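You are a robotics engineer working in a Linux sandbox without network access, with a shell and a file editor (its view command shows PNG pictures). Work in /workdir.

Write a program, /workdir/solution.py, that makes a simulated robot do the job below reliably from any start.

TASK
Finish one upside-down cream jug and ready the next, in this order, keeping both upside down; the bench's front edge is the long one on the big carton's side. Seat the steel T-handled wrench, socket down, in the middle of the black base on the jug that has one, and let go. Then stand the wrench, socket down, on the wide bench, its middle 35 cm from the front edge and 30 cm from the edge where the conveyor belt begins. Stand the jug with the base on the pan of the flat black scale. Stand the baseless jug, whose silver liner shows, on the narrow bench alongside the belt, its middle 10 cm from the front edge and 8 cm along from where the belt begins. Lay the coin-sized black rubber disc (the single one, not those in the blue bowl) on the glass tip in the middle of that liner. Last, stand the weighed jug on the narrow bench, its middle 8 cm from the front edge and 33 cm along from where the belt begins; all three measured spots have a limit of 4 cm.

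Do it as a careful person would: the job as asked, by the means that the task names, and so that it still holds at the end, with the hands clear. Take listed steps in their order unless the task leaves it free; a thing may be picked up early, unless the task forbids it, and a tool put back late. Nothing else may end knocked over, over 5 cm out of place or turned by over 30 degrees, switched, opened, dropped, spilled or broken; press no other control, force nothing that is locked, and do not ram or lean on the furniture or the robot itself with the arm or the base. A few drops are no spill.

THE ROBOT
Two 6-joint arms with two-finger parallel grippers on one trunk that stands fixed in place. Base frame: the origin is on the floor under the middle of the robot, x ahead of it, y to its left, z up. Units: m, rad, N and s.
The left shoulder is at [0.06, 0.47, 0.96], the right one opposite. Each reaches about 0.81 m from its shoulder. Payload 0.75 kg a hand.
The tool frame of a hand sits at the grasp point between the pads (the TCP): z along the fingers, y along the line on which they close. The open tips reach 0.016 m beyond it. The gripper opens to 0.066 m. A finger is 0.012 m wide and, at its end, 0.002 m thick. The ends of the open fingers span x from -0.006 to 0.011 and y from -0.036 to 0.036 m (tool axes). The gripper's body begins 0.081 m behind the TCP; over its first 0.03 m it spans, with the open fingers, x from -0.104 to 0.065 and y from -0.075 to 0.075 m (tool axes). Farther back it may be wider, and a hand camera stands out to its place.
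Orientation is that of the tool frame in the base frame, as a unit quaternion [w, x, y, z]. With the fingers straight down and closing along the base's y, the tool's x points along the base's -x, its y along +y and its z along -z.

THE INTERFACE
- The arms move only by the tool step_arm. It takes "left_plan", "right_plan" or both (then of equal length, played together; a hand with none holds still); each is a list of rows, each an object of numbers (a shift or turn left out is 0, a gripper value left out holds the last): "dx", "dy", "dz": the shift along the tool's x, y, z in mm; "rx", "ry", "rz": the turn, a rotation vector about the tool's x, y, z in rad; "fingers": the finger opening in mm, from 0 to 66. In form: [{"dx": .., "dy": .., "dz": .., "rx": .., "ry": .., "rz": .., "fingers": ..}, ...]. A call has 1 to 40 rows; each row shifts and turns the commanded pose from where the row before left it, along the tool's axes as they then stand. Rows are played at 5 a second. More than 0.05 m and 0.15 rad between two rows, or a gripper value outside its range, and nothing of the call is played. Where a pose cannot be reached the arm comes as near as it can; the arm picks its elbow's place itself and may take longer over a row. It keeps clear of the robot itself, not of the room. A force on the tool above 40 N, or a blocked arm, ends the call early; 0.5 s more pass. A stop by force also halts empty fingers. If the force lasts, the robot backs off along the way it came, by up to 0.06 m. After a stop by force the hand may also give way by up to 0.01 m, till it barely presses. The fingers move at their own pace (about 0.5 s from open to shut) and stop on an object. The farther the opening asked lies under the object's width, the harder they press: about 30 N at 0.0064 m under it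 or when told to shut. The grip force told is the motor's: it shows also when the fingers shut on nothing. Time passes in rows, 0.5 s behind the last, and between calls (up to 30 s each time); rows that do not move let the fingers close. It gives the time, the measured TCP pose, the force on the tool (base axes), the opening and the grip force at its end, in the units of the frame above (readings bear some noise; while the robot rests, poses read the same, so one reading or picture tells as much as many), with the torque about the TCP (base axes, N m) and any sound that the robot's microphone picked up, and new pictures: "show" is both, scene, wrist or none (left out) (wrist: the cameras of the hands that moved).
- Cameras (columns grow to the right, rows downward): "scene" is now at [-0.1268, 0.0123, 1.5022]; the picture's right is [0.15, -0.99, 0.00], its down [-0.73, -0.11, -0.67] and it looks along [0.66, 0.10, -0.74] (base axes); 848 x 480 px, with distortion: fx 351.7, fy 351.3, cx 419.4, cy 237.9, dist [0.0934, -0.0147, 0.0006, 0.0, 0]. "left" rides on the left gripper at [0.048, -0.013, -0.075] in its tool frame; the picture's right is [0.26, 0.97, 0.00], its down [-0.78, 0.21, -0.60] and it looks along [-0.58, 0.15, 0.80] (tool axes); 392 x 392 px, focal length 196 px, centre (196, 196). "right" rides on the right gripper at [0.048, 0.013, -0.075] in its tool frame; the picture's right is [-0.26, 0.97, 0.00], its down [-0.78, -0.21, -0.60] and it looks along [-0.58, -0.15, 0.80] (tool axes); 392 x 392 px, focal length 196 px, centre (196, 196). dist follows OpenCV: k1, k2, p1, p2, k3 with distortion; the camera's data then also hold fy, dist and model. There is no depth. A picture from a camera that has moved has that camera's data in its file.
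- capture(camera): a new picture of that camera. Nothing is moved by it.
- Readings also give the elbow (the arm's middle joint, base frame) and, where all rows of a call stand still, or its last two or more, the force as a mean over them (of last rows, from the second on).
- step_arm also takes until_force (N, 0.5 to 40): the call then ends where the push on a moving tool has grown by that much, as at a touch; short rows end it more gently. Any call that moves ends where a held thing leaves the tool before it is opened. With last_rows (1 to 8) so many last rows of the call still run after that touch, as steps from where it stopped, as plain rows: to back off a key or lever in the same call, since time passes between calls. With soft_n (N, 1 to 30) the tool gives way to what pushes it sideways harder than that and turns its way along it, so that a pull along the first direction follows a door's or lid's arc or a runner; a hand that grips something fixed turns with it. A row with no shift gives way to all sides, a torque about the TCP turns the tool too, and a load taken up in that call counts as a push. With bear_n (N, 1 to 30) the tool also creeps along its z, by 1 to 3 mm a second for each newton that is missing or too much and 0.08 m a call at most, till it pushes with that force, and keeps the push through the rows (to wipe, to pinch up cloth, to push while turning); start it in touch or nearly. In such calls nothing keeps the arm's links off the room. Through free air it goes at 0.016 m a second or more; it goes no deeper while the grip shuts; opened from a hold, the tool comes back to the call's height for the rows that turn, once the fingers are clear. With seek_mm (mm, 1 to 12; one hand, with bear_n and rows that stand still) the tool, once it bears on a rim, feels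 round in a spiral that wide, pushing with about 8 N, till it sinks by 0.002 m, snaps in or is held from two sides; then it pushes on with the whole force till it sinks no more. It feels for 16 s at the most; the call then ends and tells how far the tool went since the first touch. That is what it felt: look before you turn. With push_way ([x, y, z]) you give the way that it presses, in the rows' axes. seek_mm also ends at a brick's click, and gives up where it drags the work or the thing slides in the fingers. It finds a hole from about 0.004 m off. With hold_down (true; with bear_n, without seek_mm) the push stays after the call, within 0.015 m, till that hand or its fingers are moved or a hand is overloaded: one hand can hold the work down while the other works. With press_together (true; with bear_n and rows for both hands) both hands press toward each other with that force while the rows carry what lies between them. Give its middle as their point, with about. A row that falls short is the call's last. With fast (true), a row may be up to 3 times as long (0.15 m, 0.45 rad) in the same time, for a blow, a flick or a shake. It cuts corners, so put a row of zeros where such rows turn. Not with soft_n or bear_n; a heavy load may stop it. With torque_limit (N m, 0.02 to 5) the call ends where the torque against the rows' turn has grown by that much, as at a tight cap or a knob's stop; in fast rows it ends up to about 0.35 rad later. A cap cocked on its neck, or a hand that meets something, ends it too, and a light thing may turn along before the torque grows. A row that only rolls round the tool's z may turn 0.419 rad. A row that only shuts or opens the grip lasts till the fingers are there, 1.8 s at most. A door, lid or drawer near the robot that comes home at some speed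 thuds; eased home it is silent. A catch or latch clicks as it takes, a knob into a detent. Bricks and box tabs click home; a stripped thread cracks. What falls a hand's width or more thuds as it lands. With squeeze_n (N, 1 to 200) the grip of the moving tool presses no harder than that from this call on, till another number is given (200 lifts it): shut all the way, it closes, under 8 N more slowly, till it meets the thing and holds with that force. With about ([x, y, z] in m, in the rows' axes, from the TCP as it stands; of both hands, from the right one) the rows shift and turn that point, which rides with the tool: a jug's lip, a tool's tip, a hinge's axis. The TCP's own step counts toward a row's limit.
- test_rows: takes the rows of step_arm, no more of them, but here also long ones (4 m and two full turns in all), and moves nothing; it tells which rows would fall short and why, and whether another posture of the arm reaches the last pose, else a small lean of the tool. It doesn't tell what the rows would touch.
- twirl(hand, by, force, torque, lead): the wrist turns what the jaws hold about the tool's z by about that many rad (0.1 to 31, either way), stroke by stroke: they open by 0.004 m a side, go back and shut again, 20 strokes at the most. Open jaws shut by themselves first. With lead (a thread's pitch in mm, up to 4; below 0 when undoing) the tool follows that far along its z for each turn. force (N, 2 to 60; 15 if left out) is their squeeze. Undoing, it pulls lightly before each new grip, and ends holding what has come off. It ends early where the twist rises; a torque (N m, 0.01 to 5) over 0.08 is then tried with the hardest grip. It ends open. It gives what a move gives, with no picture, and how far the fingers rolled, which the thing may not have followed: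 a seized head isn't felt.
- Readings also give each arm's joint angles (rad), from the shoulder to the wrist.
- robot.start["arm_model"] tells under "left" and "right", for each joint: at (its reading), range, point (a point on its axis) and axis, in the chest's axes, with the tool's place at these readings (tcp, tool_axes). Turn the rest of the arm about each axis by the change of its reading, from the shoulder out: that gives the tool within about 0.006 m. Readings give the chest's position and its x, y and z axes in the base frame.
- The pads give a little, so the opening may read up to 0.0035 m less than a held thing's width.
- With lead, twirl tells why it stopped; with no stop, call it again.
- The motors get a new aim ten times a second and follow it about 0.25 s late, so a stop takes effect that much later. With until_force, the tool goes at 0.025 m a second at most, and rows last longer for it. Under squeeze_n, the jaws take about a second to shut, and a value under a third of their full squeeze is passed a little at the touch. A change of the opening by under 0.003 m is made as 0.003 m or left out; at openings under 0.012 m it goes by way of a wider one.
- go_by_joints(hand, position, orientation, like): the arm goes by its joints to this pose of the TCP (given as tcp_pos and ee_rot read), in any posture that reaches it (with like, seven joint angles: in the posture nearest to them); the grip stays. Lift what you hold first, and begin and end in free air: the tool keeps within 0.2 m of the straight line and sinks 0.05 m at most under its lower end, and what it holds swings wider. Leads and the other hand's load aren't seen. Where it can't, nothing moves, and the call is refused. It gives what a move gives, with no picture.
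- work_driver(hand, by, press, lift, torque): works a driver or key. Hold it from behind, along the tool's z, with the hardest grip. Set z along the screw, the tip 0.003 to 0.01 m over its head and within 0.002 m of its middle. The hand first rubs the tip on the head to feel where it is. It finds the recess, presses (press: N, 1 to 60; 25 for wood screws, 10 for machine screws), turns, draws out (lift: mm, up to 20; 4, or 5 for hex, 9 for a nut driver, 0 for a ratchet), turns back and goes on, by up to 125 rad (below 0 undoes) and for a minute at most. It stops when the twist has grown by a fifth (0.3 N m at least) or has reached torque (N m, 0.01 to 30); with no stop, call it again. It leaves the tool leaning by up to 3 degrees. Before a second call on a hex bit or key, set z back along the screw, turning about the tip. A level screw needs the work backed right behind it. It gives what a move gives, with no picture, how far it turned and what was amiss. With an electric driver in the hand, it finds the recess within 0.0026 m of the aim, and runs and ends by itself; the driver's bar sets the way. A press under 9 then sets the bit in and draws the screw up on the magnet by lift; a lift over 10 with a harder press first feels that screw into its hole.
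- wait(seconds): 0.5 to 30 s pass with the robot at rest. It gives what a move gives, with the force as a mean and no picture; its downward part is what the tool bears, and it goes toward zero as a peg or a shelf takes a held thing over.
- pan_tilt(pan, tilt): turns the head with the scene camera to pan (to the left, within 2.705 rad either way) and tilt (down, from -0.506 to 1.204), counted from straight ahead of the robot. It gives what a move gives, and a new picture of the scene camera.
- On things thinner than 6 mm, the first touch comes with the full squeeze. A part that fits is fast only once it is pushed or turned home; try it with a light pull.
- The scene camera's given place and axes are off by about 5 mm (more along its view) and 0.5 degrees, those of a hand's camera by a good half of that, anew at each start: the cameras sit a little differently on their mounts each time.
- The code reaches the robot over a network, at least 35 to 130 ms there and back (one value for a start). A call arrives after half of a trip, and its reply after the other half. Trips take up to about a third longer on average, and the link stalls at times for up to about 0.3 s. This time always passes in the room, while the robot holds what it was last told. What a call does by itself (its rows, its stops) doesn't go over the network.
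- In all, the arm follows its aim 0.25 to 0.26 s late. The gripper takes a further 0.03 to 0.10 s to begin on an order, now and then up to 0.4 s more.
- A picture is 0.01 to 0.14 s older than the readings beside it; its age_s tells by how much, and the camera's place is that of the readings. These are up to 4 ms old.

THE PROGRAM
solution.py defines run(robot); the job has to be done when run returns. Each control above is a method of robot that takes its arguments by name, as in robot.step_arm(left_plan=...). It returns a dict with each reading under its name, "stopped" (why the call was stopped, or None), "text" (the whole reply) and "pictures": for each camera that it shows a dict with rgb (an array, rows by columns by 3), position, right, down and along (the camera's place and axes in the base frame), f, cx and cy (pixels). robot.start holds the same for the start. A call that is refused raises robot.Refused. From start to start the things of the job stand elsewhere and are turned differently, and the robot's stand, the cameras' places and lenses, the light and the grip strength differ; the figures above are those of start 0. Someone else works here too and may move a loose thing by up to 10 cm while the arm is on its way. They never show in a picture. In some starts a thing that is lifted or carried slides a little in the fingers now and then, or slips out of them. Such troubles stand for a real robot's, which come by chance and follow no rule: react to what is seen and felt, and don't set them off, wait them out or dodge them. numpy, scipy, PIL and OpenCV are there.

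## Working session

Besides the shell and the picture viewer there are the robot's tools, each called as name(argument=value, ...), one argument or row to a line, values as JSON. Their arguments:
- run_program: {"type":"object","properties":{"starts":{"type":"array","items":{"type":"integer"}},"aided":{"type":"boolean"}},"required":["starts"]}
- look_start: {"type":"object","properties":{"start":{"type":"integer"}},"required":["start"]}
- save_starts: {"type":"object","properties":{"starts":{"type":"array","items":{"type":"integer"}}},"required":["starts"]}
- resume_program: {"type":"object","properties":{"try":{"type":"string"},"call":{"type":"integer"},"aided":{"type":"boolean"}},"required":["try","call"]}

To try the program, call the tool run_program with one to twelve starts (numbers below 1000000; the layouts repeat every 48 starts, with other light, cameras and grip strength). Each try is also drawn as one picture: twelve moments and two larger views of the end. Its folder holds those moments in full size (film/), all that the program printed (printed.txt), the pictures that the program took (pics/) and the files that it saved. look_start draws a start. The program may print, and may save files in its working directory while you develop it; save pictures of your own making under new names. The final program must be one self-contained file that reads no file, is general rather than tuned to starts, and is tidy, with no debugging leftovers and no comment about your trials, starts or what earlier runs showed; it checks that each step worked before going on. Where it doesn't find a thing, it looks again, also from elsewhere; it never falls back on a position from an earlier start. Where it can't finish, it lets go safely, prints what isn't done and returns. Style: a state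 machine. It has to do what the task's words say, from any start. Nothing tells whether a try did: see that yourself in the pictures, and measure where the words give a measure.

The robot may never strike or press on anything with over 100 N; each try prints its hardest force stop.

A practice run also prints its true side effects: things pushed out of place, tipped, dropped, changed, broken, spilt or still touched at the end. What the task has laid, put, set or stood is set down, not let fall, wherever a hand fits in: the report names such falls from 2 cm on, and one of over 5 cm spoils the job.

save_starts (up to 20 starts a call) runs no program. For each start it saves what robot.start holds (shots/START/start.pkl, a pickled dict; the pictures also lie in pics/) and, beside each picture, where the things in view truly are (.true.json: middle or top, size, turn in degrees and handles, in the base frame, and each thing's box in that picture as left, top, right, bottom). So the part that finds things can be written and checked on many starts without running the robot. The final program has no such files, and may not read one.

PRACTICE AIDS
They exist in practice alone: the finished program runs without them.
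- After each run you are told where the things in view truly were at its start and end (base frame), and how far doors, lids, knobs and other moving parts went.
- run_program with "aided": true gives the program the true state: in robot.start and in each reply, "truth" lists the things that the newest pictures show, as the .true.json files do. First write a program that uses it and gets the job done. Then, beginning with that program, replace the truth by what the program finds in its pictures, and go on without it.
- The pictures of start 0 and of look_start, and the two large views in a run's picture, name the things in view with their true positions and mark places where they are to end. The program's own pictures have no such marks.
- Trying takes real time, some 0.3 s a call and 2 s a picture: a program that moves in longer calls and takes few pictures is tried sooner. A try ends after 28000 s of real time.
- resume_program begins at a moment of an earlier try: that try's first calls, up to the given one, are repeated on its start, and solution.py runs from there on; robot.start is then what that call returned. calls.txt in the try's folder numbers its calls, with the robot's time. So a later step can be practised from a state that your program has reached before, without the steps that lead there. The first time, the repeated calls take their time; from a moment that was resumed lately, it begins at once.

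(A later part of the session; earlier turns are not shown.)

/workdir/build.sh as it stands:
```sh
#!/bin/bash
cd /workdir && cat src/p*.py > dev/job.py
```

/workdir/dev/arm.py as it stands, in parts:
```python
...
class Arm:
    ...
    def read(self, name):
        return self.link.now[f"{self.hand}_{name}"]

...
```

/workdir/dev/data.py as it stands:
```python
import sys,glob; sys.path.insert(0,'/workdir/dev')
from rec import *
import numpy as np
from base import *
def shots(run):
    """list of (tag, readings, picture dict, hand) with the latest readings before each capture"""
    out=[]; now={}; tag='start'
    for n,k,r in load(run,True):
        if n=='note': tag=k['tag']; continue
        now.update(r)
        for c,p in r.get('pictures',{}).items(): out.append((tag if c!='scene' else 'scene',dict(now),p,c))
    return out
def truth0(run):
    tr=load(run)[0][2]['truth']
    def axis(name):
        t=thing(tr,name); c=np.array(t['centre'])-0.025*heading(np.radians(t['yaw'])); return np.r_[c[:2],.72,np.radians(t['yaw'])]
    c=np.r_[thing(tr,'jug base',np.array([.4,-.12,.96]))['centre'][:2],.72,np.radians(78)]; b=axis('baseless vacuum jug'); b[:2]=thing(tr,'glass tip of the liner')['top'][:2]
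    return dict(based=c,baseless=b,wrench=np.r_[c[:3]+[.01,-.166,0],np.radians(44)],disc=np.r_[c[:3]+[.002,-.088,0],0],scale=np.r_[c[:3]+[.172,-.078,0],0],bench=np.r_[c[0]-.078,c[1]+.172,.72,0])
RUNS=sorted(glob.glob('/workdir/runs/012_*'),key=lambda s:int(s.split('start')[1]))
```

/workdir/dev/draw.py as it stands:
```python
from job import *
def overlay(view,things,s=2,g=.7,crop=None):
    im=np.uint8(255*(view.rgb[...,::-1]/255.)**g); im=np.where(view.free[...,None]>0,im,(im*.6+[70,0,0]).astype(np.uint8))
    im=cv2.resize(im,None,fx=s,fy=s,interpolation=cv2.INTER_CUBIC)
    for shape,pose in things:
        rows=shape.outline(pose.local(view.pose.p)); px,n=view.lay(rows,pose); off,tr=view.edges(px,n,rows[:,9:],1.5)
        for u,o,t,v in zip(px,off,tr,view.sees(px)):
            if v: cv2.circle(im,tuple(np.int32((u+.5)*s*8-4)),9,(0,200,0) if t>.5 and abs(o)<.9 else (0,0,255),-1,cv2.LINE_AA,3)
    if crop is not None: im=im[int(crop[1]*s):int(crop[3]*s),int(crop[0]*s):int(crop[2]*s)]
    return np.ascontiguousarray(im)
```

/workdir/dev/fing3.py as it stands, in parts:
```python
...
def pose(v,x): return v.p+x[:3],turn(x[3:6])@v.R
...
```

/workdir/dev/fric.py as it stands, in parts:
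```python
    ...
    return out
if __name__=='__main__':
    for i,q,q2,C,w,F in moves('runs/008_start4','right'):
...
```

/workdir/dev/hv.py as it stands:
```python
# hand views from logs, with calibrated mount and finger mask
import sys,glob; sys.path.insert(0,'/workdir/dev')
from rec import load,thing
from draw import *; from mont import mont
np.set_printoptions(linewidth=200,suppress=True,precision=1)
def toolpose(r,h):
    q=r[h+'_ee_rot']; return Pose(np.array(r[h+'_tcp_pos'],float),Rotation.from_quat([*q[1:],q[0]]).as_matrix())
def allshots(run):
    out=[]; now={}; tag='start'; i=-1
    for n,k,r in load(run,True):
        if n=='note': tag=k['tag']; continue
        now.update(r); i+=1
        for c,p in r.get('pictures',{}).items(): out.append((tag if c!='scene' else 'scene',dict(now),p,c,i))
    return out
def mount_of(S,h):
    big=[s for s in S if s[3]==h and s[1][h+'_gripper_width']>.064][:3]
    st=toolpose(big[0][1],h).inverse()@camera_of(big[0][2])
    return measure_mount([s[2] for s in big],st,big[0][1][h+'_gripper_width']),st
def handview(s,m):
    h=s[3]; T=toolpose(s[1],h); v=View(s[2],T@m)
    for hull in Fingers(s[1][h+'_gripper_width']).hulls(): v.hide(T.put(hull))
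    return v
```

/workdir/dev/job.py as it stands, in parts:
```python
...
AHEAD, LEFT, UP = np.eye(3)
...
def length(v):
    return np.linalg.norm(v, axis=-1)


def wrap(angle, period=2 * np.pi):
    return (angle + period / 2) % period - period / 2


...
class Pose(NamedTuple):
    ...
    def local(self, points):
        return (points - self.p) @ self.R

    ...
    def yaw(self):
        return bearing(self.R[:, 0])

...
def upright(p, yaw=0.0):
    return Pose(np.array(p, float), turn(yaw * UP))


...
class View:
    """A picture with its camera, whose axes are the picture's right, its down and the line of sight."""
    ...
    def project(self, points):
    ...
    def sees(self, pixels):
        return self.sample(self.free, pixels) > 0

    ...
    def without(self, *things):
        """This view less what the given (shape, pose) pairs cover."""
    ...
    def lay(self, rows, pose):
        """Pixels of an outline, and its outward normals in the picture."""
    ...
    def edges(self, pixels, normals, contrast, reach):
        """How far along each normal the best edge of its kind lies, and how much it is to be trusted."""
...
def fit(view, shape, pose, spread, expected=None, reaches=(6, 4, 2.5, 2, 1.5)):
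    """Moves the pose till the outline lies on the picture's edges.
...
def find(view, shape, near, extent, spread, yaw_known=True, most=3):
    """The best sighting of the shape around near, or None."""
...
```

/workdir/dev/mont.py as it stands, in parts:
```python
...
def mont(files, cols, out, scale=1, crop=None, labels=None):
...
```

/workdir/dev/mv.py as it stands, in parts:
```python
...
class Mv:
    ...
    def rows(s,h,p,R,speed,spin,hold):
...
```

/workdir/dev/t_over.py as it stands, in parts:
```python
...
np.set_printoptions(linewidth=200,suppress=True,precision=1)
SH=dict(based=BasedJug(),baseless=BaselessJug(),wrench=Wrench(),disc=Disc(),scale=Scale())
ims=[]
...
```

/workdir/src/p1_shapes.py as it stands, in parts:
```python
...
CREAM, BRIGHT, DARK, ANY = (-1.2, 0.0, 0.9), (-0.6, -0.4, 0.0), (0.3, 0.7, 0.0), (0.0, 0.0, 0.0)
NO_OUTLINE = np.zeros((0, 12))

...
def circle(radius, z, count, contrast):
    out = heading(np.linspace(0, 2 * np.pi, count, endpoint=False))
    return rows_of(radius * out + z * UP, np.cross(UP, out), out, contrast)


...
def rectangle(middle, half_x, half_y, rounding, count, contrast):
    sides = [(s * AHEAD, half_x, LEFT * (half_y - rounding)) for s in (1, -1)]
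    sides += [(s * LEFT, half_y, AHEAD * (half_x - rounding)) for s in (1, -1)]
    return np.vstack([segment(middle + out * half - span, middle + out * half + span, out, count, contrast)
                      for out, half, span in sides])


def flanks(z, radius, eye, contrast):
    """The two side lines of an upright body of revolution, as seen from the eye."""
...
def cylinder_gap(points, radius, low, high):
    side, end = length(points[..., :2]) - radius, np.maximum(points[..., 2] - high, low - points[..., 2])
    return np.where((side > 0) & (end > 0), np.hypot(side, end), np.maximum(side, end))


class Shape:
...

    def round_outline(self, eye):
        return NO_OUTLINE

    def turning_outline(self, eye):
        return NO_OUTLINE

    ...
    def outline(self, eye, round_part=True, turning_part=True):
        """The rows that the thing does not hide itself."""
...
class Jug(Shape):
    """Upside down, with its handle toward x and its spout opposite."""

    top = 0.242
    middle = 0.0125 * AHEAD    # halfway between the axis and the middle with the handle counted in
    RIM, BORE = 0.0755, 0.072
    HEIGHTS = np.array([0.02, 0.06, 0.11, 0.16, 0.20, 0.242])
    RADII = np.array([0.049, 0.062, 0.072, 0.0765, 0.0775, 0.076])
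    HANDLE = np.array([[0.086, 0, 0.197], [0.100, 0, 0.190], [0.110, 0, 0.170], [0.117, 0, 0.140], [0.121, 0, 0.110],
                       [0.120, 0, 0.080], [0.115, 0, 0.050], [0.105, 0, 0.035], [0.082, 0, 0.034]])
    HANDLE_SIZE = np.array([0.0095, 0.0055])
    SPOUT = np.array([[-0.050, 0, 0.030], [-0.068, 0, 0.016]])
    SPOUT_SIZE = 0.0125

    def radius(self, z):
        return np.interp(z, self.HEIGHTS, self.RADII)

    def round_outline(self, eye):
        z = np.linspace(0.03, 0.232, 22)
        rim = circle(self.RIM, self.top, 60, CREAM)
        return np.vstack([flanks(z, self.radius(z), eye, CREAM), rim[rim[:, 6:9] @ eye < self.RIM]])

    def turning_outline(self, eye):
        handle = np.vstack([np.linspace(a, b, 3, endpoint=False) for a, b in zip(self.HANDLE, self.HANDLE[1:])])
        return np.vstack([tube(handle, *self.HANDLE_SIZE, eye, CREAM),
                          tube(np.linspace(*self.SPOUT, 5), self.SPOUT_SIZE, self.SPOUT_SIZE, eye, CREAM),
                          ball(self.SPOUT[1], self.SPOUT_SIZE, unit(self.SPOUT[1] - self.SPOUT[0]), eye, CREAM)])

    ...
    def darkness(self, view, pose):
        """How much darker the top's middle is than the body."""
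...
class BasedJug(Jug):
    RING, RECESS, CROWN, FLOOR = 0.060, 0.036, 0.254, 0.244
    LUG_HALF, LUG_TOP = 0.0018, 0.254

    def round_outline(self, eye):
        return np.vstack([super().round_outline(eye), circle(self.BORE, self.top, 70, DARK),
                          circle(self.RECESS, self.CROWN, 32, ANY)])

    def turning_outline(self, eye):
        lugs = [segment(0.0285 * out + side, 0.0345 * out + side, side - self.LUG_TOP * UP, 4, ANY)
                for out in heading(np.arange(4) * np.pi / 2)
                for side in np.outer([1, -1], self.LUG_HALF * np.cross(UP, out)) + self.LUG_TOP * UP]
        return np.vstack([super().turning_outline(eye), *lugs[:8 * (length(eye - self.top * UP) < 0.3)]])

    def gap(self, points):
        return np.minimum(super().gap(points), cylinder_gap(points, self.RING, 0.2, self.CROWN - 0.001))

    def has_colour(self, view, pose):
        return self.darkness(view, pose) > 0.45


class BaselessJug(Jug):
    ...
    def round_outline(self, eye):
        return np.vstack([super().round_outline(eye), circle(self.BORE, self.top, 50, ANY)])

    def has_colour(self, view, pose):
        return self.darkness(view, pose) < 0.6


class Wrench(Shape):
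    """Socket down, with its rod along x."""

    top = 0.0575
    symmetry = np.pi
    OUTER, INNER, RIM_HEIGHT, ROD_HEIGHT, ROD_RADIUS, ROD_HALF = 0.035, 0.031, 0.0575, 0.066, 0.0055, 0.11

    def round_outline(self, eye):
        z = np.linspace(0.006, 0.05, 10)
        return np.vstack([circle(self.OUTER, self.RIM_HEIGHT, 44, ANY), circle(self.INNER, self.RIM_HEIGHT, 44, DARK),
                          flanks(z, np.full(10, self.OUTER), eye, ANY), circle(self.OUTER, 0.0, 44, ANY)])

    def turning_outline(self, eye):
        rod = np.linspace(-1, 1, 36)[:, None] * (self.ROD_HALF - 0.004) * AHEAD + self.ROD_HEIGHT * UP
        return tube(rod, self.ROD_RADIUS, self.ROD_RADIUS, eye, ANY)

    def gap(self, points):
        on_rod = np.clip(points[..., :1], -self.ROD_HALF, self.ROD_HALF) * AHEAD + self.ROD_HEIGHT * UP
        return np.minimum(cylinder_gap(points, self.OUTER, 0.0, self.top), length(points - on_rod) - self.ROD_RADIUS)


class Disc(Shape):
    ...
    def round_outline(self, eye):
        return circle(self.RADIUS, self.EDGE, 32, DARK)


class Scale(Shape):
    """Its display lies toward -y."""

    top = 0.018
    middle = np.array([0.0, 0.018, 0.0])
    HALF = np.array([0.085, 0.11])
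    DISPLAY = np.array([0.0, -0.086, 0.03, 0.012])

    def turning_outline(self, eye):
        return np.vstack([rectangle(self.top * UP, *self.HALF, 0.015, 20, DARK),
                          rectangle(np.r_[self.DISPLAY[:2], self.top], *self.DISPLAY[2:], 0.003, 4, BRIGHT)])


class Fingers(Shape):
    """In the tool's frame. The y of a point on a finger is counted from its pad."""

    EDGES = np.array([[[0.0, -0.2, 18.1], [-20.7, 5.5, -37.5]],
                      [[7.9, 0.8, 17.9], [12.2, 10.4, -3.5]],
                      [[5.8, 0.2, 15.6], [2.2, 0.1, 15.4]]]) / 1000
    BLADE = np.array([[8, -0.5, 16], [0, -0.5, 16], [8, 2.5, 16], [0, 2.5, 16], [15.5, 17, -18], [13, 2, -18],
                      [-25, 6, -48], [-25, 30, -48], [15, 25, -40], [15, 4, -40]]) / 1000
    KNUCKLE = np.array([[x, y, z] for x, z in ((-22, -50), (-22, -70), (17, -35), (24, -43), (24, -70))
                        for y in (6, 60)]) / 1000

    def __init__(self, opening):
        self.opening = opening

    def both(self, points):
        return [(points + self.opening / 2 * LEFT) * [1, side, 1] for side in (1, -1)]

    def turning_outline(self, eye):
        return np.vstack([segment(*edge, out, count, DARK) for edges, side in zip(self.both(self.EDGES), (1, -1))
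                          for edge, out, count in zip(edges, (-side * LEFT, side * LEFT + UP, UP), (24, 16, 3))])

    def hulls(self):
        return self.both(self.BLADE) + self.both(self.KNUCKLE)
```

View /workdir/view/a.png

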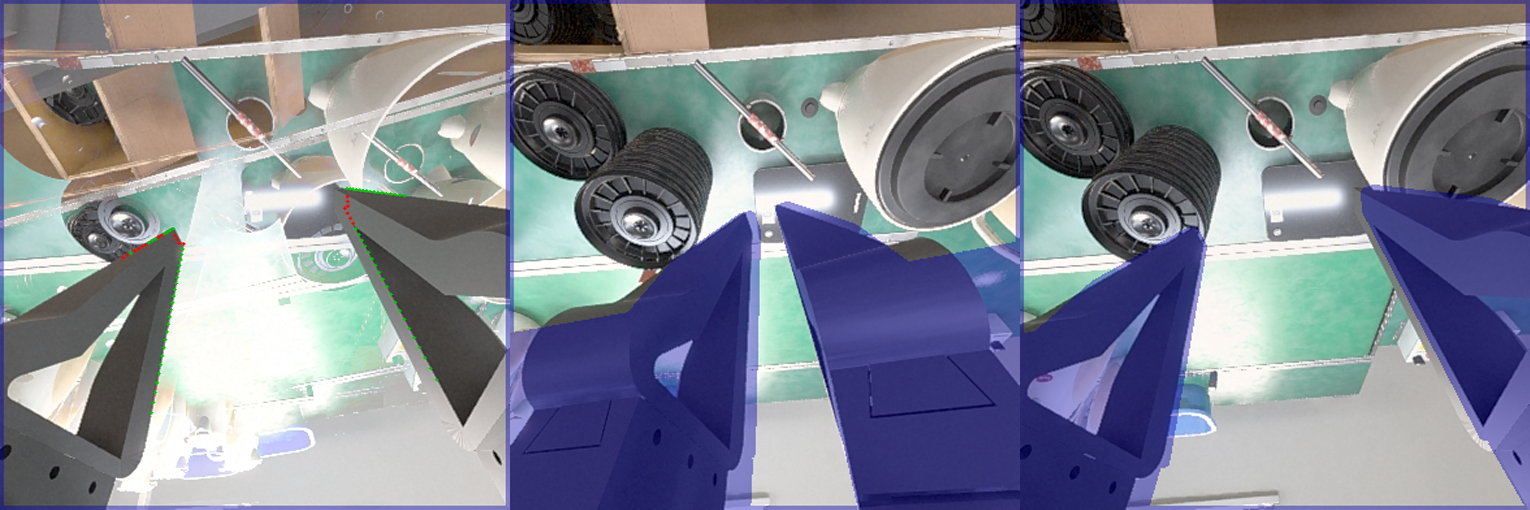

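```bash
cd /workdir && python3 - <<'E'
s=open('src/p1_shapes.py').read()
s=s.replace("((-22, -50), (-22, -70), (17, -35), (24, -43), (24, -70))\n                        for y in (6, 60)]","((-22, -50), (-22, -70), (20, -32), (27, -42), (27, -70))\n                        for y in (4, 60)]")
open('src/p1_shapes.py','w').write(s)
E
./build.sh; cat > dev/bundle.py <<'E'
from hv import *; from data import RUNS,truth0; import pickle,os,time
SH=dict(based=BasedJug(),baseless=BaselessJug(),wrench=Wrench(),disc=Disc(),scale=Scale())
SP=[.02,.02,.02,.05,.05,.1]
def collect():
    O=[]
    for r in RUNS[:8]:
        S=allshots(r); T=truth0(r); M={h:mount_of(S,h) for h in('left','right')}
        for s in [x for x in S if x[0]=='scene'][1:2]+[x for x in S if x[0] in('baseless','scale','based','wrench')]+[x for x in S if x[0]=='finger'][3::4]:
            v=View(s[2]) if s[3]=='scene' else handview(s,M[s[3]][0] or M[s[3]][1]); got=[]
            for n,sh in SH.items():
                P=upright(T[n][:3],T[n][3]); w=v.without(*[g for g in got if n!='baseless' and n!='based']); rows=sh.outline(P.local(v.pose.p))
                if len(rows)==0 or w.sees(v.project(P.put(rows[:,:3]))).mean()<.55: 
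                    if n in('based','baseless'): got.append((sh,P))
                    continue
                f=find(w,sh,P,(.03,.03,0),SP if s[3]!='scene' else [.02,.02,.003,.005,.005,.02],True,most=1)
                if f and f.share>.35: O.append([n,w,f.pose,s[3],r[-7:]+':'+str(s[4]),P]); got.append((sh,f.pose))
    return O
def refine(O,names,params,its=3):
    """params: list of (cls, attr, mask)"""
    def get(): return np.concatenate([np.atleast_1d(getattr(c,a)).astype(float).ravel()[m] for c,a,m in params])
    def put(x):
        k=0
        for c,a,m in params:
            old=np.array(getattr(c,a),float); f=old.ravel().copy(); n=len(f[m]); f[m]=x[k:k+n]; k+=n
            setattr(c,a,f.reshape(old.shape) if old.ndim else float(f[0]))
    x0=get(); x=x0.copy()
    for it in range(its):
        H=np.eye(len(x))/.004**2; g=(x0-x)/.004**2; shs=[]
        for o in O:
            if o[0] not in names: continue
            sh,v=SH[o[0]],o[1]; sp=np.array(SP if o[3]!='scene' else [.02,.02,.003,.005,.005,.01])
            f=fit(v,sh,o[2],sp,Pose(np.r_[o[2].p[:2],.72],o[5].R),reaches=(3,2)); o[2]=P=f.pose; shs.append(f.share); eye=P.local(v.pose.p)
            allr=lambda: np.vstack([sh.round_outline(eye),sh.turning_outline(eye)])
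            R0=allr(); vis=(R0[:,None,:3]==sh.outline(eye)[None,:,:3]).all(2).any(1)
            px,n=v.lay(R0,P); off,tr=v.edges(px,n,R0[:,9:],4 if it<2 else 2.5); w=tr*vis/(1+(off/(2 if it<2 else .7))**2)
            A=[]
            for k in range(len(x)):
                e=x.copy(); e[k]+=1e-6; put(e); R1=allr(); A.append(((v.project(P.put(R1[:,:3]))-px)*n).sum(1)*1e6 if len(R1)==len(R0) else np.zeros(len(R0)))
            put(x); A=np.array(A).T; pts=P.put(R0[:,:3]); pull=np.stack([((v.project(pts+1e-5*e)-px)*n).sum(1)*1e5 for e in np.eye(3)],1)
            B=np.hstack([pull,np.cross(pts-P.put(sh.top*UP),pull)]); BB=B.T@(B*w[:,None])+np.diag(1/sp**2); AB=A.T@(B*w[:,None]); K=AB@np.linalg.inv(BB)
            H+=A.T@(A*w[:,None])-K@AB.T; g+=A.T@(w*off)
        x=x+np.linalg.solve(H,g); put(x); print(it,len(shs),'share',np.mean(shs).round(3))
    for c,a,m in params: print(c.__name__,a,np.round(np.array(getattr(c,a))*1000,1).tolist())
if __name__=='__main__':
    t=time.time(); O=collect(); print(len(O),time.time()-t); A=slice(None)
    xz=lambda n:np.tile([True,False,True],n)
    refine(O,('based','baseless'),[(Jug,'RIM',A),(Jug,'RADII',A),(Jug,'HANDLE',xz(9)),(Jug,'HANDLE_SIZE',A),(Jug,'SPOUT',xz(2)),(Jug,'SPOUT_SIZE',A),(BasedJug,'RECESS',A),(BasedJug,'CROWN',A),(BasedJug,'LUG_HALF',A),(BasedJug,'LUG_TOP',A)],5)
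    refine(O,('wrench',),[(Wrench,a,A) for a in('INNER','RIM_HEIGHT','ROD_HEIGHT','ROD_RADIUS')],4)
    refine(O,('scale',),[(Scale,'DISPLAY',A)],4)
    for n in SH:
        for hand in (False,True):
            q=[fit(o[1],SH[n],o[2],SP,reaches=(2,)).share for o in O if o[0]==n and (o[3]!='scene')==hand]; print(n,hand,len(q),np.round(np.percentile(q,[0,20,50])*100) if q else '')
    G={}
    for o in O:
        if o[4].startswith('_start3'): G.setdefault(o[4],[]).append(o)
    mont([overlay(min(g,key=lambda o:-o[1].free.sum())[1],[(SH[o[0]],o[2]) for o in g],1.35,crop=(0,0,392,240)) for k,g in G.items() if g[0][3]!='scene'][:9],3,'view/a.png')
E
python3 dev/bundle.py
```

```text
199 9.421898126602173
0 51 share 0.623
1 51 share 0.677
2 51 share 0.7
3 51 share 0.709
4 51 share 0.714
Jug RIM 76.8
Jug RADII [48.9, 61.1, 71.6, 75.7, 77.2, 77.0]
Jug HANDLE [[86.9, 0.0, 198.2], [100.1, 0.0, 190.5], [111.7, 0.0, 170.6], [119.1, 0.0, 139.7], [123.9, 0.0, 111.3], [120.9, 0.0, 79.8], [114.6, 0.0, 51.1], [104.1, 0.0, 40.1], [81.7, 0.0, 35.5]]
Jug HANDLE_SIZE [11.7, 5.6]
Jug SPOUT [[-46.2, 0.0, 28.4], [-55.1, 0.0, 7.0]]
Jug SPOUT_SIZE 18.4
BasedJug RECESS 36.5
BasedJug CROWN 253.0
BasedJug LUG_HALF 2.0
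BasedJug LUG_TOP 252.4
0 64 share 0.643
1 64 share 0.548
2 64 share 0.522
3 64 share 0.55
Wrench INNER 33.6
Wrench RIM_HEIGHT -5.1
Wrench ROD_HEIGHT -1.6
Wrench ROD_RADIUS 4.7
0 37 share 0.747
1 37 share 0.783
2 37 share 0.787
3 37 share 0.795
Scale DISPLAY [5.3, -86.4, 31.9, 13.3]
based False 8 [68. 72. 77.]
based True 28 [56. 68. 75.]
baseless False 8 [61. 64. 73.]
baseless True 7 [41. 75. 78.]
wrench False 8 [50. 53. 56.]
wrench True 56 [35. 47. 55.]
disc False 2 [55. 60. 67.]
disc True 45 [86. 93. 95.]
scale False 0 
scale True 37 [71. 76. 79.]/workdir/dev/bundle.py:56: RuntimeWarning: overflow encountered in scalar negative
  mont([overlay(min(g,key=lambda o:-o[1].free.sum())[1],[(SH[o[0]],o[2]) for o in g],1.35,crop=(0,0,392,240)) for k,g in G.items() if g[0][3]!='scene'][:9],3,'view/a.png')
```

View /workdir/view/a.png

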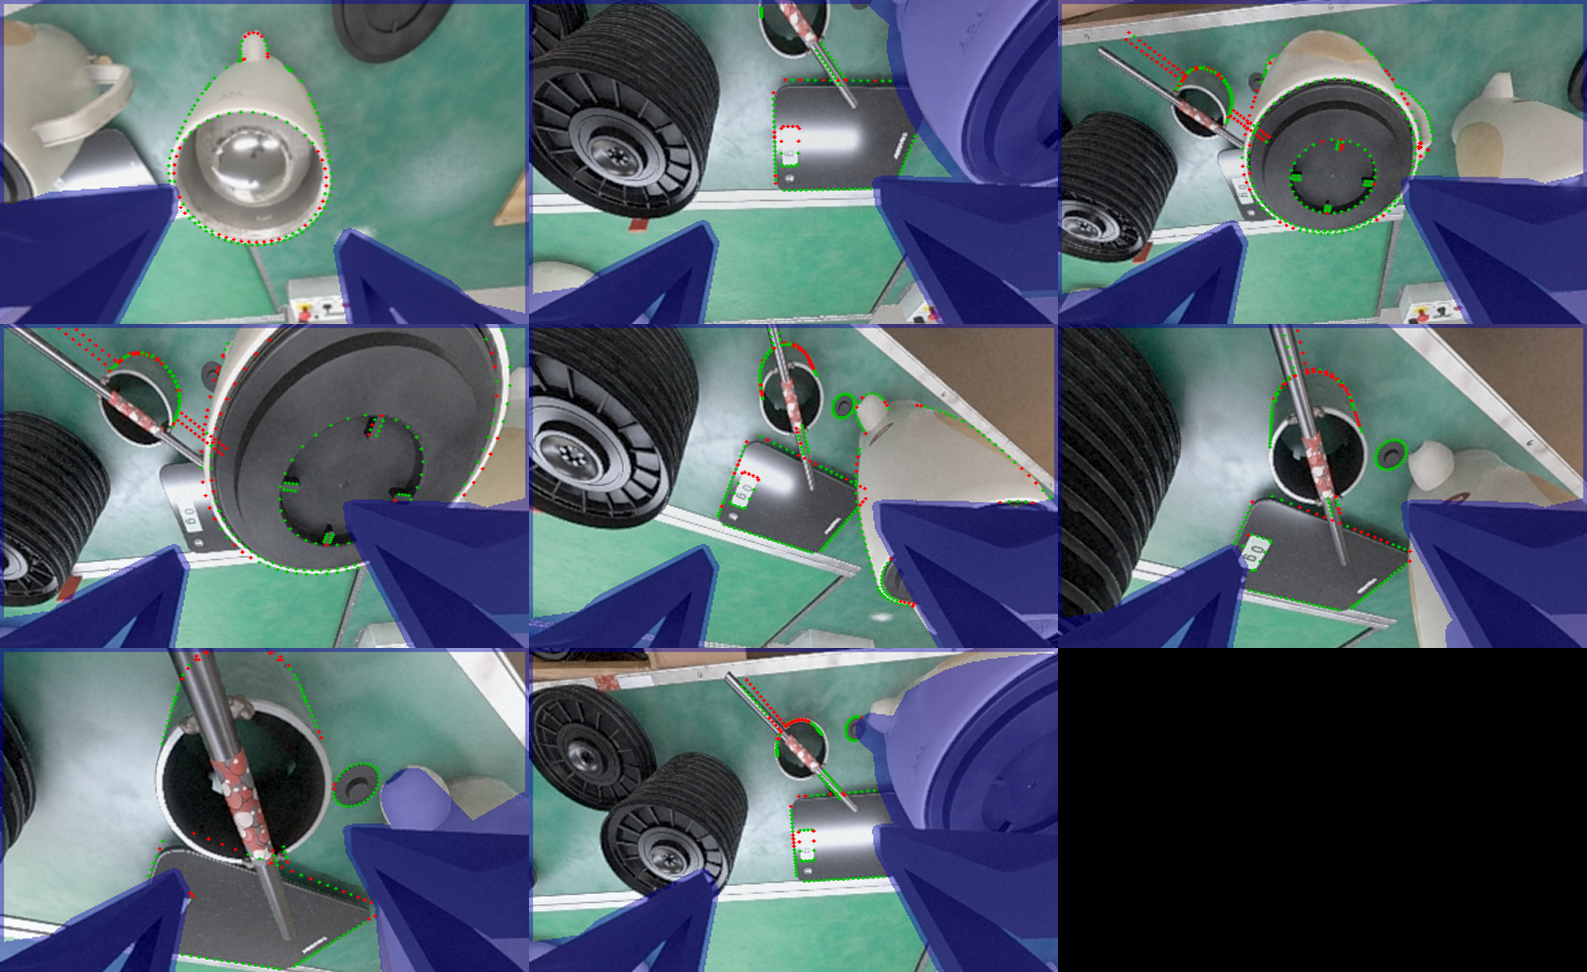

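```bash
cd /workdir && python3 - <<'E'
s=open('dev/bundle.py').read()
s=s.replace("g+=A.T@(w*off)","g+=A.T@(w*off)-K@(B.T@(w*off))").replace("min(g,key=lambda o:-o[1].free.sum())","max(g,key=lambda o:o[1].free.sum())").replace("/.004**2","/.001**2")
open('dev/bundle.py','w').write(s)
s=open('src/p1_shapes.py').read()
s=s.replace("DISPLAY = np.array([0.0, -0.086, 0.03, 0.012])","DISPLAY = np.array([0.014, -0.086, 0.022, 0.013])")
s=s.replace('''        return np.vstack([rectangle(self.top * UP, *self.HALF, 0.015, 20, DARK),
                          rectangle(''','''        sides = rectangle(np.zeros(3), *self.HALF, 0.015, 20, DARK)
        sides[((eye - sides[:, :3]) * sides[:, 6:9]).sum(1) < 0, 2] = self.top
        return np.vstack([sides, rectangle(''')
s=s.replace("RIM, BORE = 0.0755, 0.072","RIM, BORE = 0.0765, 0.072")
open('src/p1_shapes.py','w').write(s)
E
./build.sh; python3 dev/bundle.py
```

```text
198 9.177186965942383
0 48 share 0.649
1 48 share 0.688
2 48 share 0.71
3 48 share 0.716
4 48 share 0.716
Jug RIM 76.7
Jug RADII [48.0, 59.6, 70.9, 75.3, 76.8, 76.6]
Jug HANDLE [[86.1, 0.0, 197.2], [99.6, 0.0, 189.8], [110.8, 0.0, 170.1], [117.9, 0.0, 140.1], [122.7, 0.0, 110.1], [119.9, 0.0, 80.0], [113.2, 0.0, 51.1], [104.7, 0.0, 36.1], [82.0, 0.0, 34.6]]
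Jug HANDLE_SIZE [11.4, 5.7]
Jug SPOUT [[-49.8, 0.0, 29.9], [-57.9, 0.0, 13.7]]
Jug SPOUT_SIZE 17.4
BasedJug RECESS 36.4
BasedJug CROWN 253.3
BasedJug LUG_HALF 1.9
BasedJug LUG_TOP 252.7
0 64 share 0.643
1 64 share 0.635
2 64 share 0.632
3 64 share 0.639
Wrench INNER 32.6
Wrench RIM_HEIGHT 58.7
Wrench ROD_HEIGHT 66.3
Wrench ROD_RADIUS 5.5
0 38 share 0.788
1 38 share 0.808
2 38 share 0.808
3 38 share 0.816
Scale DISPLAY [16.0, -87.4, 19.5, 13.5]
based False 8 [65. 70. 74.]
based True 28 [56. 69. 76.]
baseless False 8 [65. 68. 71.]
baseless True 4 [75. 77. 78.]
wrench False 8 [64. 68. 71.]
wrench True 56 [44. 56. 64.]
disc False 2 [80. 82. 85.]
disc True 46 [86. 93. 95.]
scale False 0 
scale True 38 [67. 76. 83.]
```

View /workdir/view/a.png

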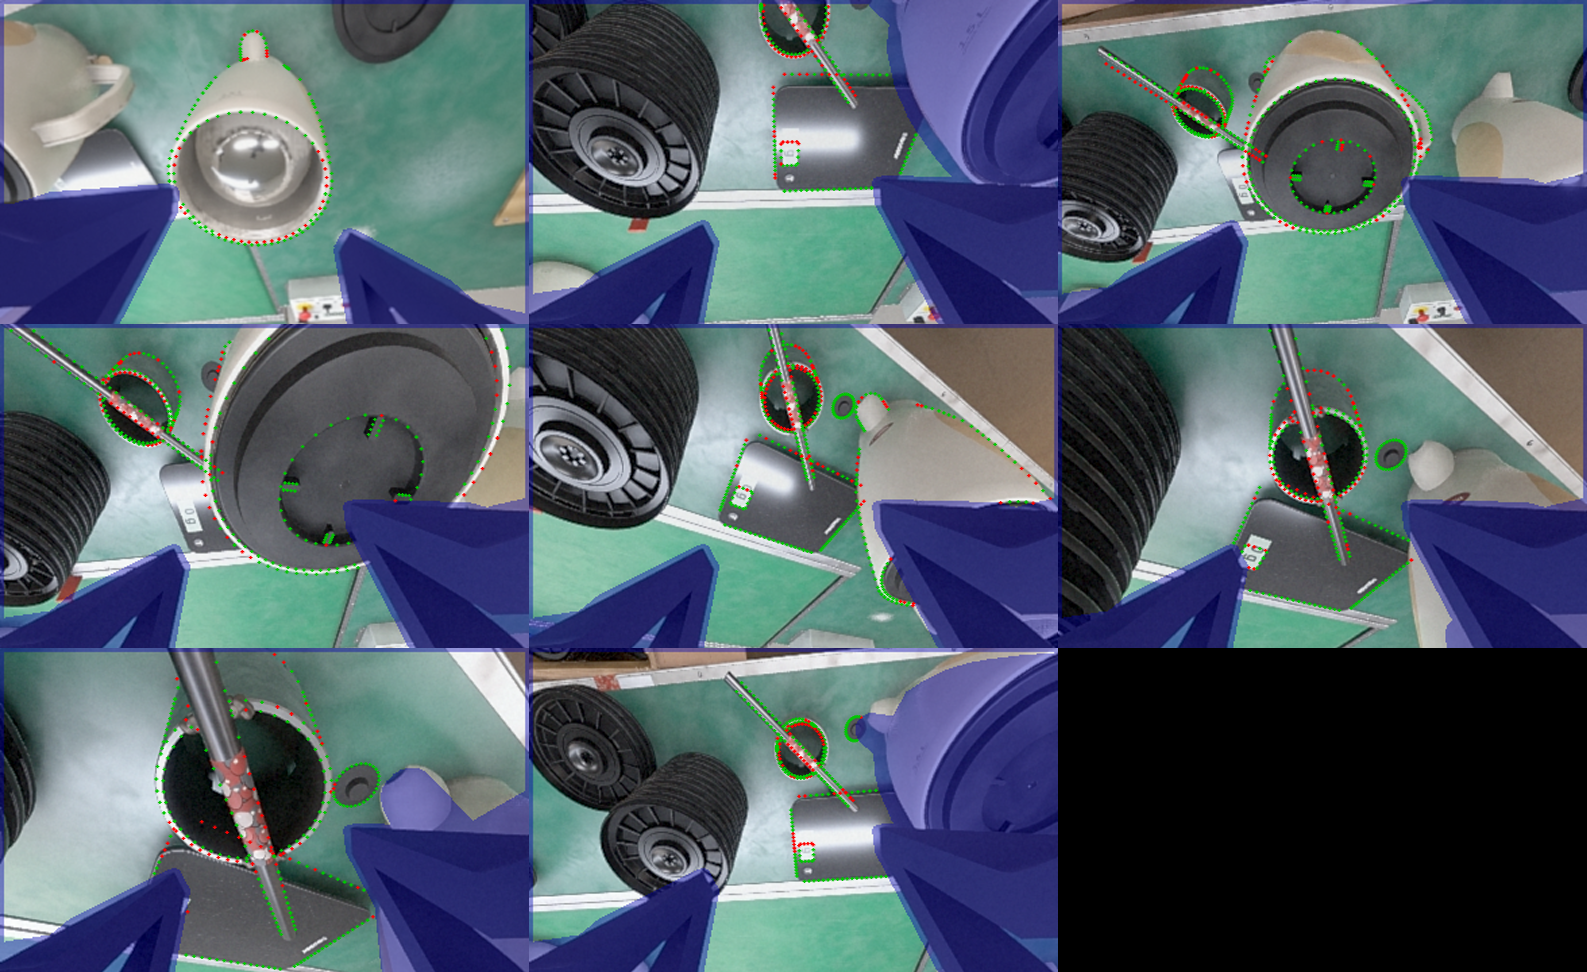

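```bash
cd /workdir && python3 - <<'E'
s=open('src/p1_shapes.py').read()
def rep(a,b):
    global s
    assert a in s,a
    s=s.replace(a,b)
rep("NO_OUTLINE = np","ON_GREEN = (-0.6, 1.0, 0.0)\nNO_OUTLINE = np")
rep("[0.049, 0.062, 0.072, 0.0765, 0.0775, 0.076]","[0.048, 0.060, 0.071, 0.0755, 0.077, 0.0765]")
rep('''[[0.086, 0, 0.197], [0.100, 0, 0.190], [0.110, 0, 0.170], [0.117, 0, 0.140], [0.121, 0, 0.110],
                       [0.120, 0, 0.080], [0.115, 0, 0.050], [0.105, 0, 0.035], [0.082, 0, 0.034]]''','''[[0.086, 0, 0.197], [0.100, 0, 0.190], [0.111, 0, 0.170], [0.118, 0, 0.140], [0.122, 0, 0.110],
                       [0.120, 0, 0.080], [0.113, 0, 0.051], [0.104, 0, 0.037], [0.082, 0, 0.035]]''')
rep("[0.0095, 0.0055]","[0.0114, 0.0057]")
rep("[[-0.050, 0, 0.030], [-0.068, 0, 0.016]]","[[-0.050, 0, 0.028], [-0.060, 0, 0.015]]"); rep("SPOUT_SIZE = 0.0125","SPOUT_SIZE = 0.017")
rep("0.060, 0.036, 0.254, 0.244","0.060, 0.0363, 0.2535, 0.244"); rep("0.0018, 0.254","0.0019, 0.2528")
rep("circle(self.OUTER, self.RIM_HEIGHT, 44, ANY)","circle(self.OUTER, self.RIM_HEIGHT, 44, BRIGHT)")
rep("[0.014, -0.086, 0.022, 0.013]","[0.008, -0.087, 0.021, 0.0135]")
rep('''        sides = rectangle(np.zeros(3), *self.HALF, 0.015, 20, DARK)
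        sides[((eye - sides[:, :3]) * sides[:, 6:9]).sum(1) < 0, 2] = self.top
        return np.vstack([sides, rectangle(''','''        return np.vstack([rectangle(self.top * UP, *self.HALF, 0.015, 20, ON_GREEN),
                          rectangle(''')
rep("circle(self.RADIUS, self.EDGE, 32, DARK)","circle(self.RADIUS, self.EDGE, 32, DARK)")
open('src/p1_shapes.py','w').write(s)
s=open('dev/bundle.py').read()
rep("[(Scale,'DISPLAY',A)]","[(Scale,'DISPLAY',A),(Scale,'HALF',[0])]")
rep("                if f and f.share","                if not f: print('miss',r[-7:],s[4],n,getattr(sh,'darkness',lambda *a:0)(w,fit(w,sh,P,SP,reaches=(12,8,4,2)).pose))\n                if f and f.share")
open('dev/bundle.py','w').write(s)
E
./build.sh; python3 dev/bundle.py | grep -v share
```

```text
miss _start0 36 baseless 0.6169152
miss _start1 52 based nan
miss _start3 55 based 0.099737644
miss _start5 55 based 0.29538488
miss _start6 39 baseless 0.67742634
miss _start6 55 based 0.30372047
miss _start7 36 baseless 0.60719204
miss _start7 55 based -0.12242699
miss _start8 36 baseless 0.69267225
miss _start8 55 based 0.06381893
195 10.585215330123901
Jug RIM 76.6
Jug RADII [47.6, 58.9, 70.6, 75.0, 76.6, 76.6]
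Jug HANDLE [[86.2, 0.0, 197.3], [99.7, 0.0, 189.9], [111.1, 0.0, 169.9], [118.0, 0.0, 140.0], [122.8, 0.0, 110.1], [119.8, 0.0, 80.0], [112.1, 0.0, 51.9], [104.1, 0.0, 37.7], [81.9, 0.0, 35.5]]
Jug HANDLE_SIZE [11.5, 5.7]
Jug SPOUT [[-49.3, 0.0, 27.7], [-55.6, 0.0, 13.4]]
Jug SPOUT_SIZE 18.4
BasedJug RECESS 36.4
BasedJug CROWN 253.1
BasedJug LUG_HALF 1.9
BasedJug LUG_TOP 252.6
Wrench INNER 30.8
Wrench RIM_HEIGHT 60.8
Wrench ROD_HEIGHT 68.0
Wrench ROD_RADIUS 5.2
Scale DISPLAY [11.5, -86.9, 23.5, 13.5]
Scale HALF [86.9, 110.0]
based False 8 [67. 69. 76.]
based True 27 [56. 70. 77.]
baseless False 8 [63. 65. 70.]
baseless True 5 [73. 76. 77.]
wrench False 8 [63. 68. 73.]
wrench True 56 [48. 62. 75.]
disc False 3 [88. 90. 93.]
disc True 46 [ 86.  94. 100.]
scale False 0 
scale True 34 [67. 75. 79.]
```

View /workdir/view/a.png

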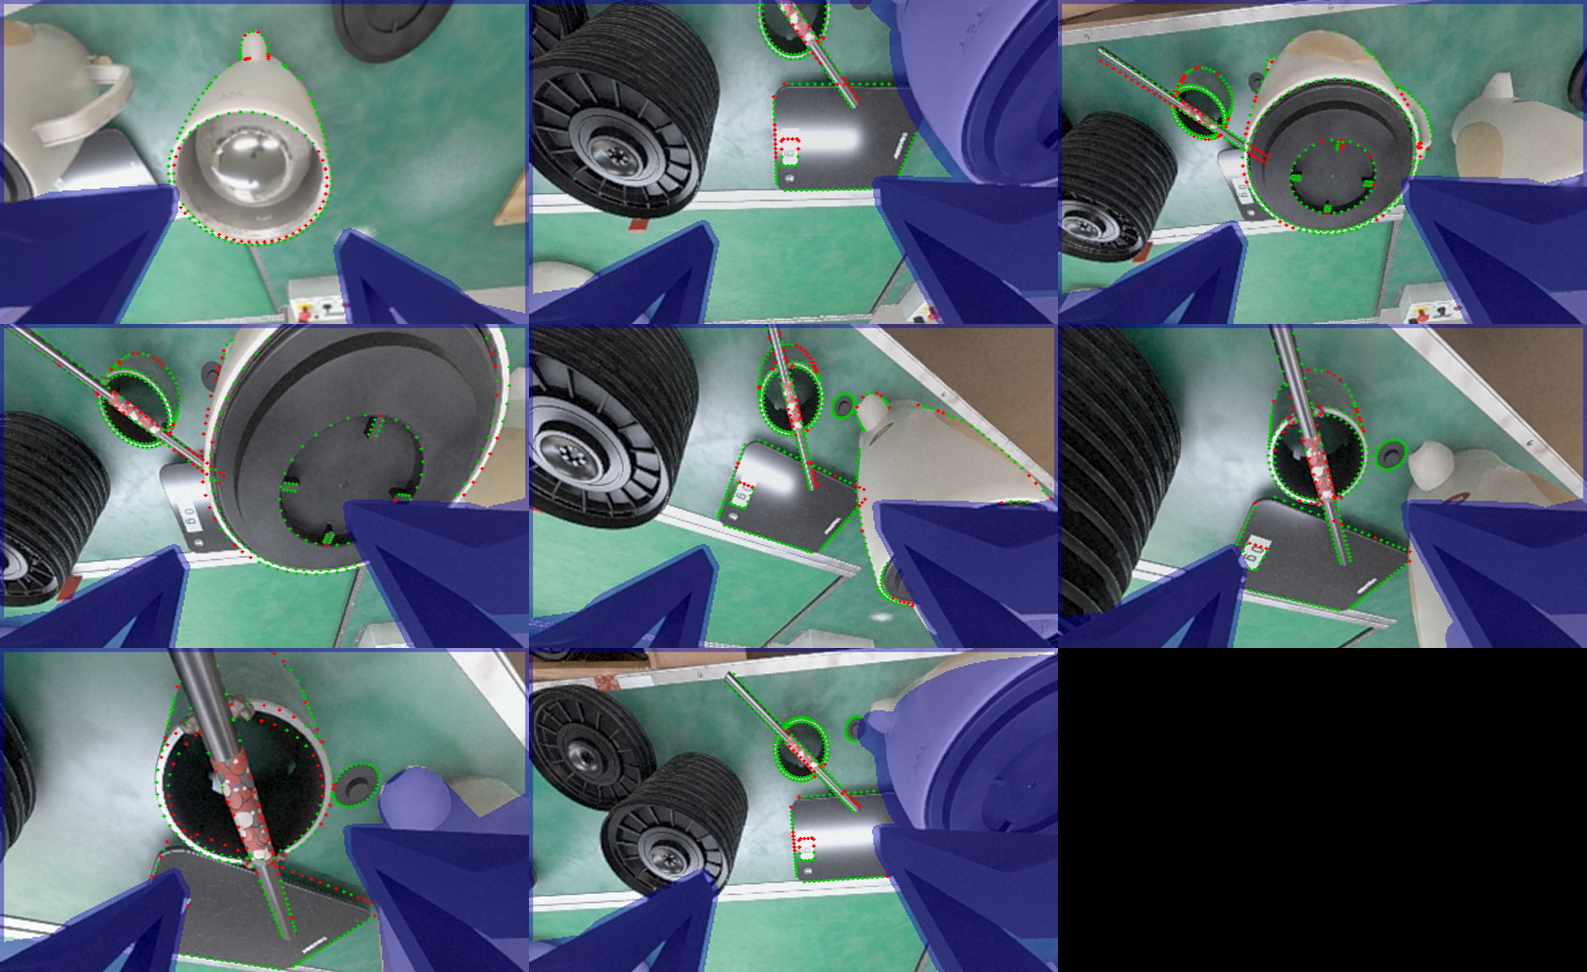

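```bash
cd /workdir && python3 - <<'E'
s=open('src/p1_shapes.py').read()
def rep(a,b):
    global s
    assert a in s,a
    s=s.replace(a,b)
rep('''    def round_outline(self, eye):
        return NO_OUTLINE
''','''    FLARE = 0.004

    def flare(self, eye):
        """By how much a thin bright rim seems wider on each side."""
        return self.FLARE * min(length(eye - self.top * UP), 0.4)

    def round_outline(self, eye):
        return NO_OUTLINE
''')
rep("circle(self.RIM, self.top, 60, CREAM)","circle(self.RIM + self.flare(eye), self.top, 60, CREAM)")
rep("circle(self.BORE, self.top, 70, DARK)","circle(self.BORE - self.flare(eye), self.top, 70, DARK)")
rep("circle(self.BORE, self.top, 50, ANY)","circle(self.BORE - self.flare(eye), self.top, 50, ANY)")
rep("RIM, BORE = 0.0765, 0.072","RIM, BORE = 0.0755, 0.0725")
rep('''circle(self.OUTER, self.RIM_HEIGHT, 44, BRIGHT), circle(self.INNER, self.RIM_HEIGHT, 44, DARK),''','''circle(self.OUTER + self.flare(eye), self.RIM_HEIGHT, 44, BRIGHT),
                          circle(self.INNER - self.flare(eye), self.RIM_HEIGHT, 44, DARK),''')
rep("0.035, 0.031, 0.0575, 0.066, 0.0055, 0.11","0.035, 0.032, 0.06, 0.0665, 0.0055, 0.11"); rep("top = 0.0575","top = 0.06")
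rep("self.darkness(view, pose) < 0.6","self.darkness(view, pose) < 0.9"); rep("self.darkness(view, pose) > 0.45","self.darkness(view, pose) > 0.4")
rep("[0.048, 0.060, 0.071, 0.0755, 0.077, 0.0765]","[0.0475, 0.059, 0.0705, 0.075, 0.0765, 0.076]")
rep("[0.008, -0.087, 0.021, 0.0135]","[0.016, -0.087, 0.019, 0.0135]")
rep('''class Scale(Shape):''','''class Stack(Shape):
    """The tall pile of spare bases, which the hands must keep off."""

    top = 0.19
    symmetry = 0.0
    RADIUS = 0.072

    def round_outline(self, eye):
        rim = circle(self.RADIUS, self.top, 40, DARK)
        return np.vstack([flanks(np.linspace(0.01, 0.18, 20), np.full(20, self.RADIUS), eye, DARK),
                          rim[rim[:, 6:9] @ eye < self.RADIUS], circle(self.RADIUS, 0.0, 40, DARK)])

    def gap(self, points):
        return cylinder_gap(points, self.RADIUS, 0.0, self.top)


class Scale(Shape):''')
open('src/p1_shapes.py','w').write(s)
s=open('dev/bundle.py').read()
i=s.index("    refine(O,('based'"); j=s.index("    for n in SH:\n        for hand")
s=s[:i]+'''    import glob
    S=allshots(glob.glob('runs/008*')[0]); m=mount_of(S,'right')[0]
    refine(O,('based','baseless'),[(Jug,'RIM',A),(Jug,'FLARE',A),(BasedJug,'RECESS',A),(BasedJug,'CROWN',A)],4)
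    refine(O,('wrench',),[(Wrench,a,A) for a in('FLARE','INNER','RIM_HEIGHT','ROD_HEIGHT','ROD_RADIUS')],4)
    refine(O,('scale',),[(Scale,'DISPLAY',A)],4)
'''+s[j:]
open('dev/bundle.py','w').write(s)
E
./build.sh; python3 dev/bundle.py | grep -v -e share -e miss
cat > dev/t_scene.py <<'E'
from hv import *; import time
from data import shots,truth0,RUNS
SH=dict(based=BasedJug(),baseless=BaselessJug(),stack=Stack(),wrench=Wrench(),disc=Disc())
ims=[]
for r in RUNS:
    v=View([s for s in shots(r) if s[0]=='scene'][1][2]); T=truth0(r); got=[]; line=r[-7:]; b=T['bench']; T['stack']=b+[.159,-.5,0,0]
    for n,sh in SH.items():
        t=time.time()
        s=find(v.without(*got),sh,upright([b[0]+.2,b[1]-.1,.72]),(.2,.52,0),[.02,.02,.002,.005,.005,.2],False,most=5)
        if not s: line+=f' | {n} none'; continue
        got.append((sh,s.pose)); line+=f' | {n[:5]} {np.round((s.pose.p-T[n][:3])[:2]*1000).astype(int)} {np.degrees(wrap(s.pose.yaw()-T[n][3],sh.symmetry or 1e-9)):.0f} {s.share:.2f} {s.count} {time.time()-t:.1f}s'
    print(line); c=v.project(T['based'][:3]+[.05,-.05,.12]); ims.append(overlay(v,got,2.1,crop=(c[0]-185,c[1]-85,c[0]+185,c[1]+85)))
mont(ims[:6],2,'view/a.png')
E
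python3 dev/t_scene.py
```

```text
200 9.344471216201782
Jug RIM 76.3
Jug FLARE 1.5
BasedJug RECESS 36.4
BasedJug CROWN 253.3
Wrench FLARE 3.3
Wrench INNER 32.6
Wrench RIM_HEIGHT 61.6
Wrench ROD_HEIGHT 68.0
Wrench ROD_RADIUS 5.4
Scale DISPLAY [17.1, -86.9, 18.5, 13.4]
based False 8 [67. 69. 75.]
based True 29 [53. 66. 75.]
baseless False 8 [62. 66. 67.]
baseless True 10 [52. 68. 76.]
wrench False 8 [66. 75. 77.]
wrench True 56 [58. 68. 76.]
disc False 3 [93. 93. 94.]
disc True 46 [86. 93. 98.]
scale False 0 
scale True 32 [60. 77. 82.]
_start0 | based [ 4 -8] 1 0.55 133 1.7s | basel [ 8 -9] 145 0.50 79 1.1s | stack [  5 -15] 0 0.78 64 0.2s | wrenc [  5 -13] -1 0.86 155 0.7s | disc [ 12 324] -0 0.78 25 0.1s
_start1 | based [ 6 -1] -0 0.56 137 1.7s | basel [14 -4] -34 0.44 69 1.1s | stack [ 13 -12] -0 0.70 57 0.2s | wrenc [ 7 -5] -1 0.79 144 0.6s | disc [ 36 522] 0 0.84 27 0.1s
_start2 | based [-4 14] 0 0.60 146 1.4s | basel [ 2 12] -28 0.50 80 0.9s | stack [-8 17] 0 0.79 64 0.2s | wrenc [-2 12] -0 0.76 136 0.5s | disc [ 20 534] -0 0.91 29 0.1s
_start3 | based [3 3] 1 0.51 123 1.5s | basel [6 3] -23 0.46 71 1.1s | stack [13 -6] 0 0.66 54 0.2s | wrenc [ 6 -2] -1 0.78 142 0.6s | disc [ 21 528] -0 0.72 23 0.1s
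_start5 | based [17  4] -1 0.59 142 1.7s | basel [22  6] -0 0.45 79 1.0s | stack [13  7] 0 0.79 64 0.2s | wrenc [20  3] 1 0.81 143 0.6s | disc [ 44 531] -0 0.69 22 0.1s
_start6 | based [-3 -7] -1 0.64 153 1.5s | basel [-5 -5] 1 0.58 85 1.0s | stack [-3 -6] -0 0.73 60 0.2s | wrenc [-1 -9] 0 0.80 141 0.6s | disc [-16 143] 0 0.59 19 0.1s
_start7 | based [-9  1] 1 0.73 175 1.6s | basel [-9  2] -130 0.47 75 1.1s | stack [ 2 -6] 0 0.71 58 0.3s | wrenc [-5 -1] -1 0.86 152 0.6s | disc [  -8 -353] -0 0.62 20 0.1s
_start8 | based [-10   5] -1 0.73 174 1.7s | basel [-11   5] -177 0.60 88 1.2s | stack [0 2] -0 0.67 55 0.2s | wrenc [-7  5] 2 0.72 126 0.7s | disc [-8  8] 0 1.00 12 0.1s
_start9 | based [0 9] -0 0.75 181 1.7s | basel [-1  9] 2 0.63 92 1.2s | stack [-2 13] -0 0.87 71 0.3s | wrenc [3 8] -1 0.89 159 0.7s | disc [ 2 11] -0 0.88 15 0.1s
start10 | based [-5  2] -1 0.69 165 1.7s | basel [-11   0] 2 0.77 113 1.0s | stack [-9  9] -0 0.57 47 0.2s | wrenc [-1  2] -1 0.84 146 0.6s | disc [ -20 -362] 0 0.62 20 0.1s
start11 | based [14 -9] 1 0.56 134 1.4s | basel [ 6 -8] 0 0.46 67 0.9s | stack [ 15 -13] 0 0.79 65 0.2s | wrenc [ 16 -14] 0 0.74 131 0.5s | disc [ 14 -11] 0 0.94 17 0.1s
start12 | based [5 2] 1 0.57 137 1.4s | basel [13  2] -28 0.47 74 0.9s | stack [ 0 -2] -0 0.79 64 0.2s | wrenc [ 2 -2] -1 0.88 157 0.5s | disc [2 1] -0 1.00 18 0.1s
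```

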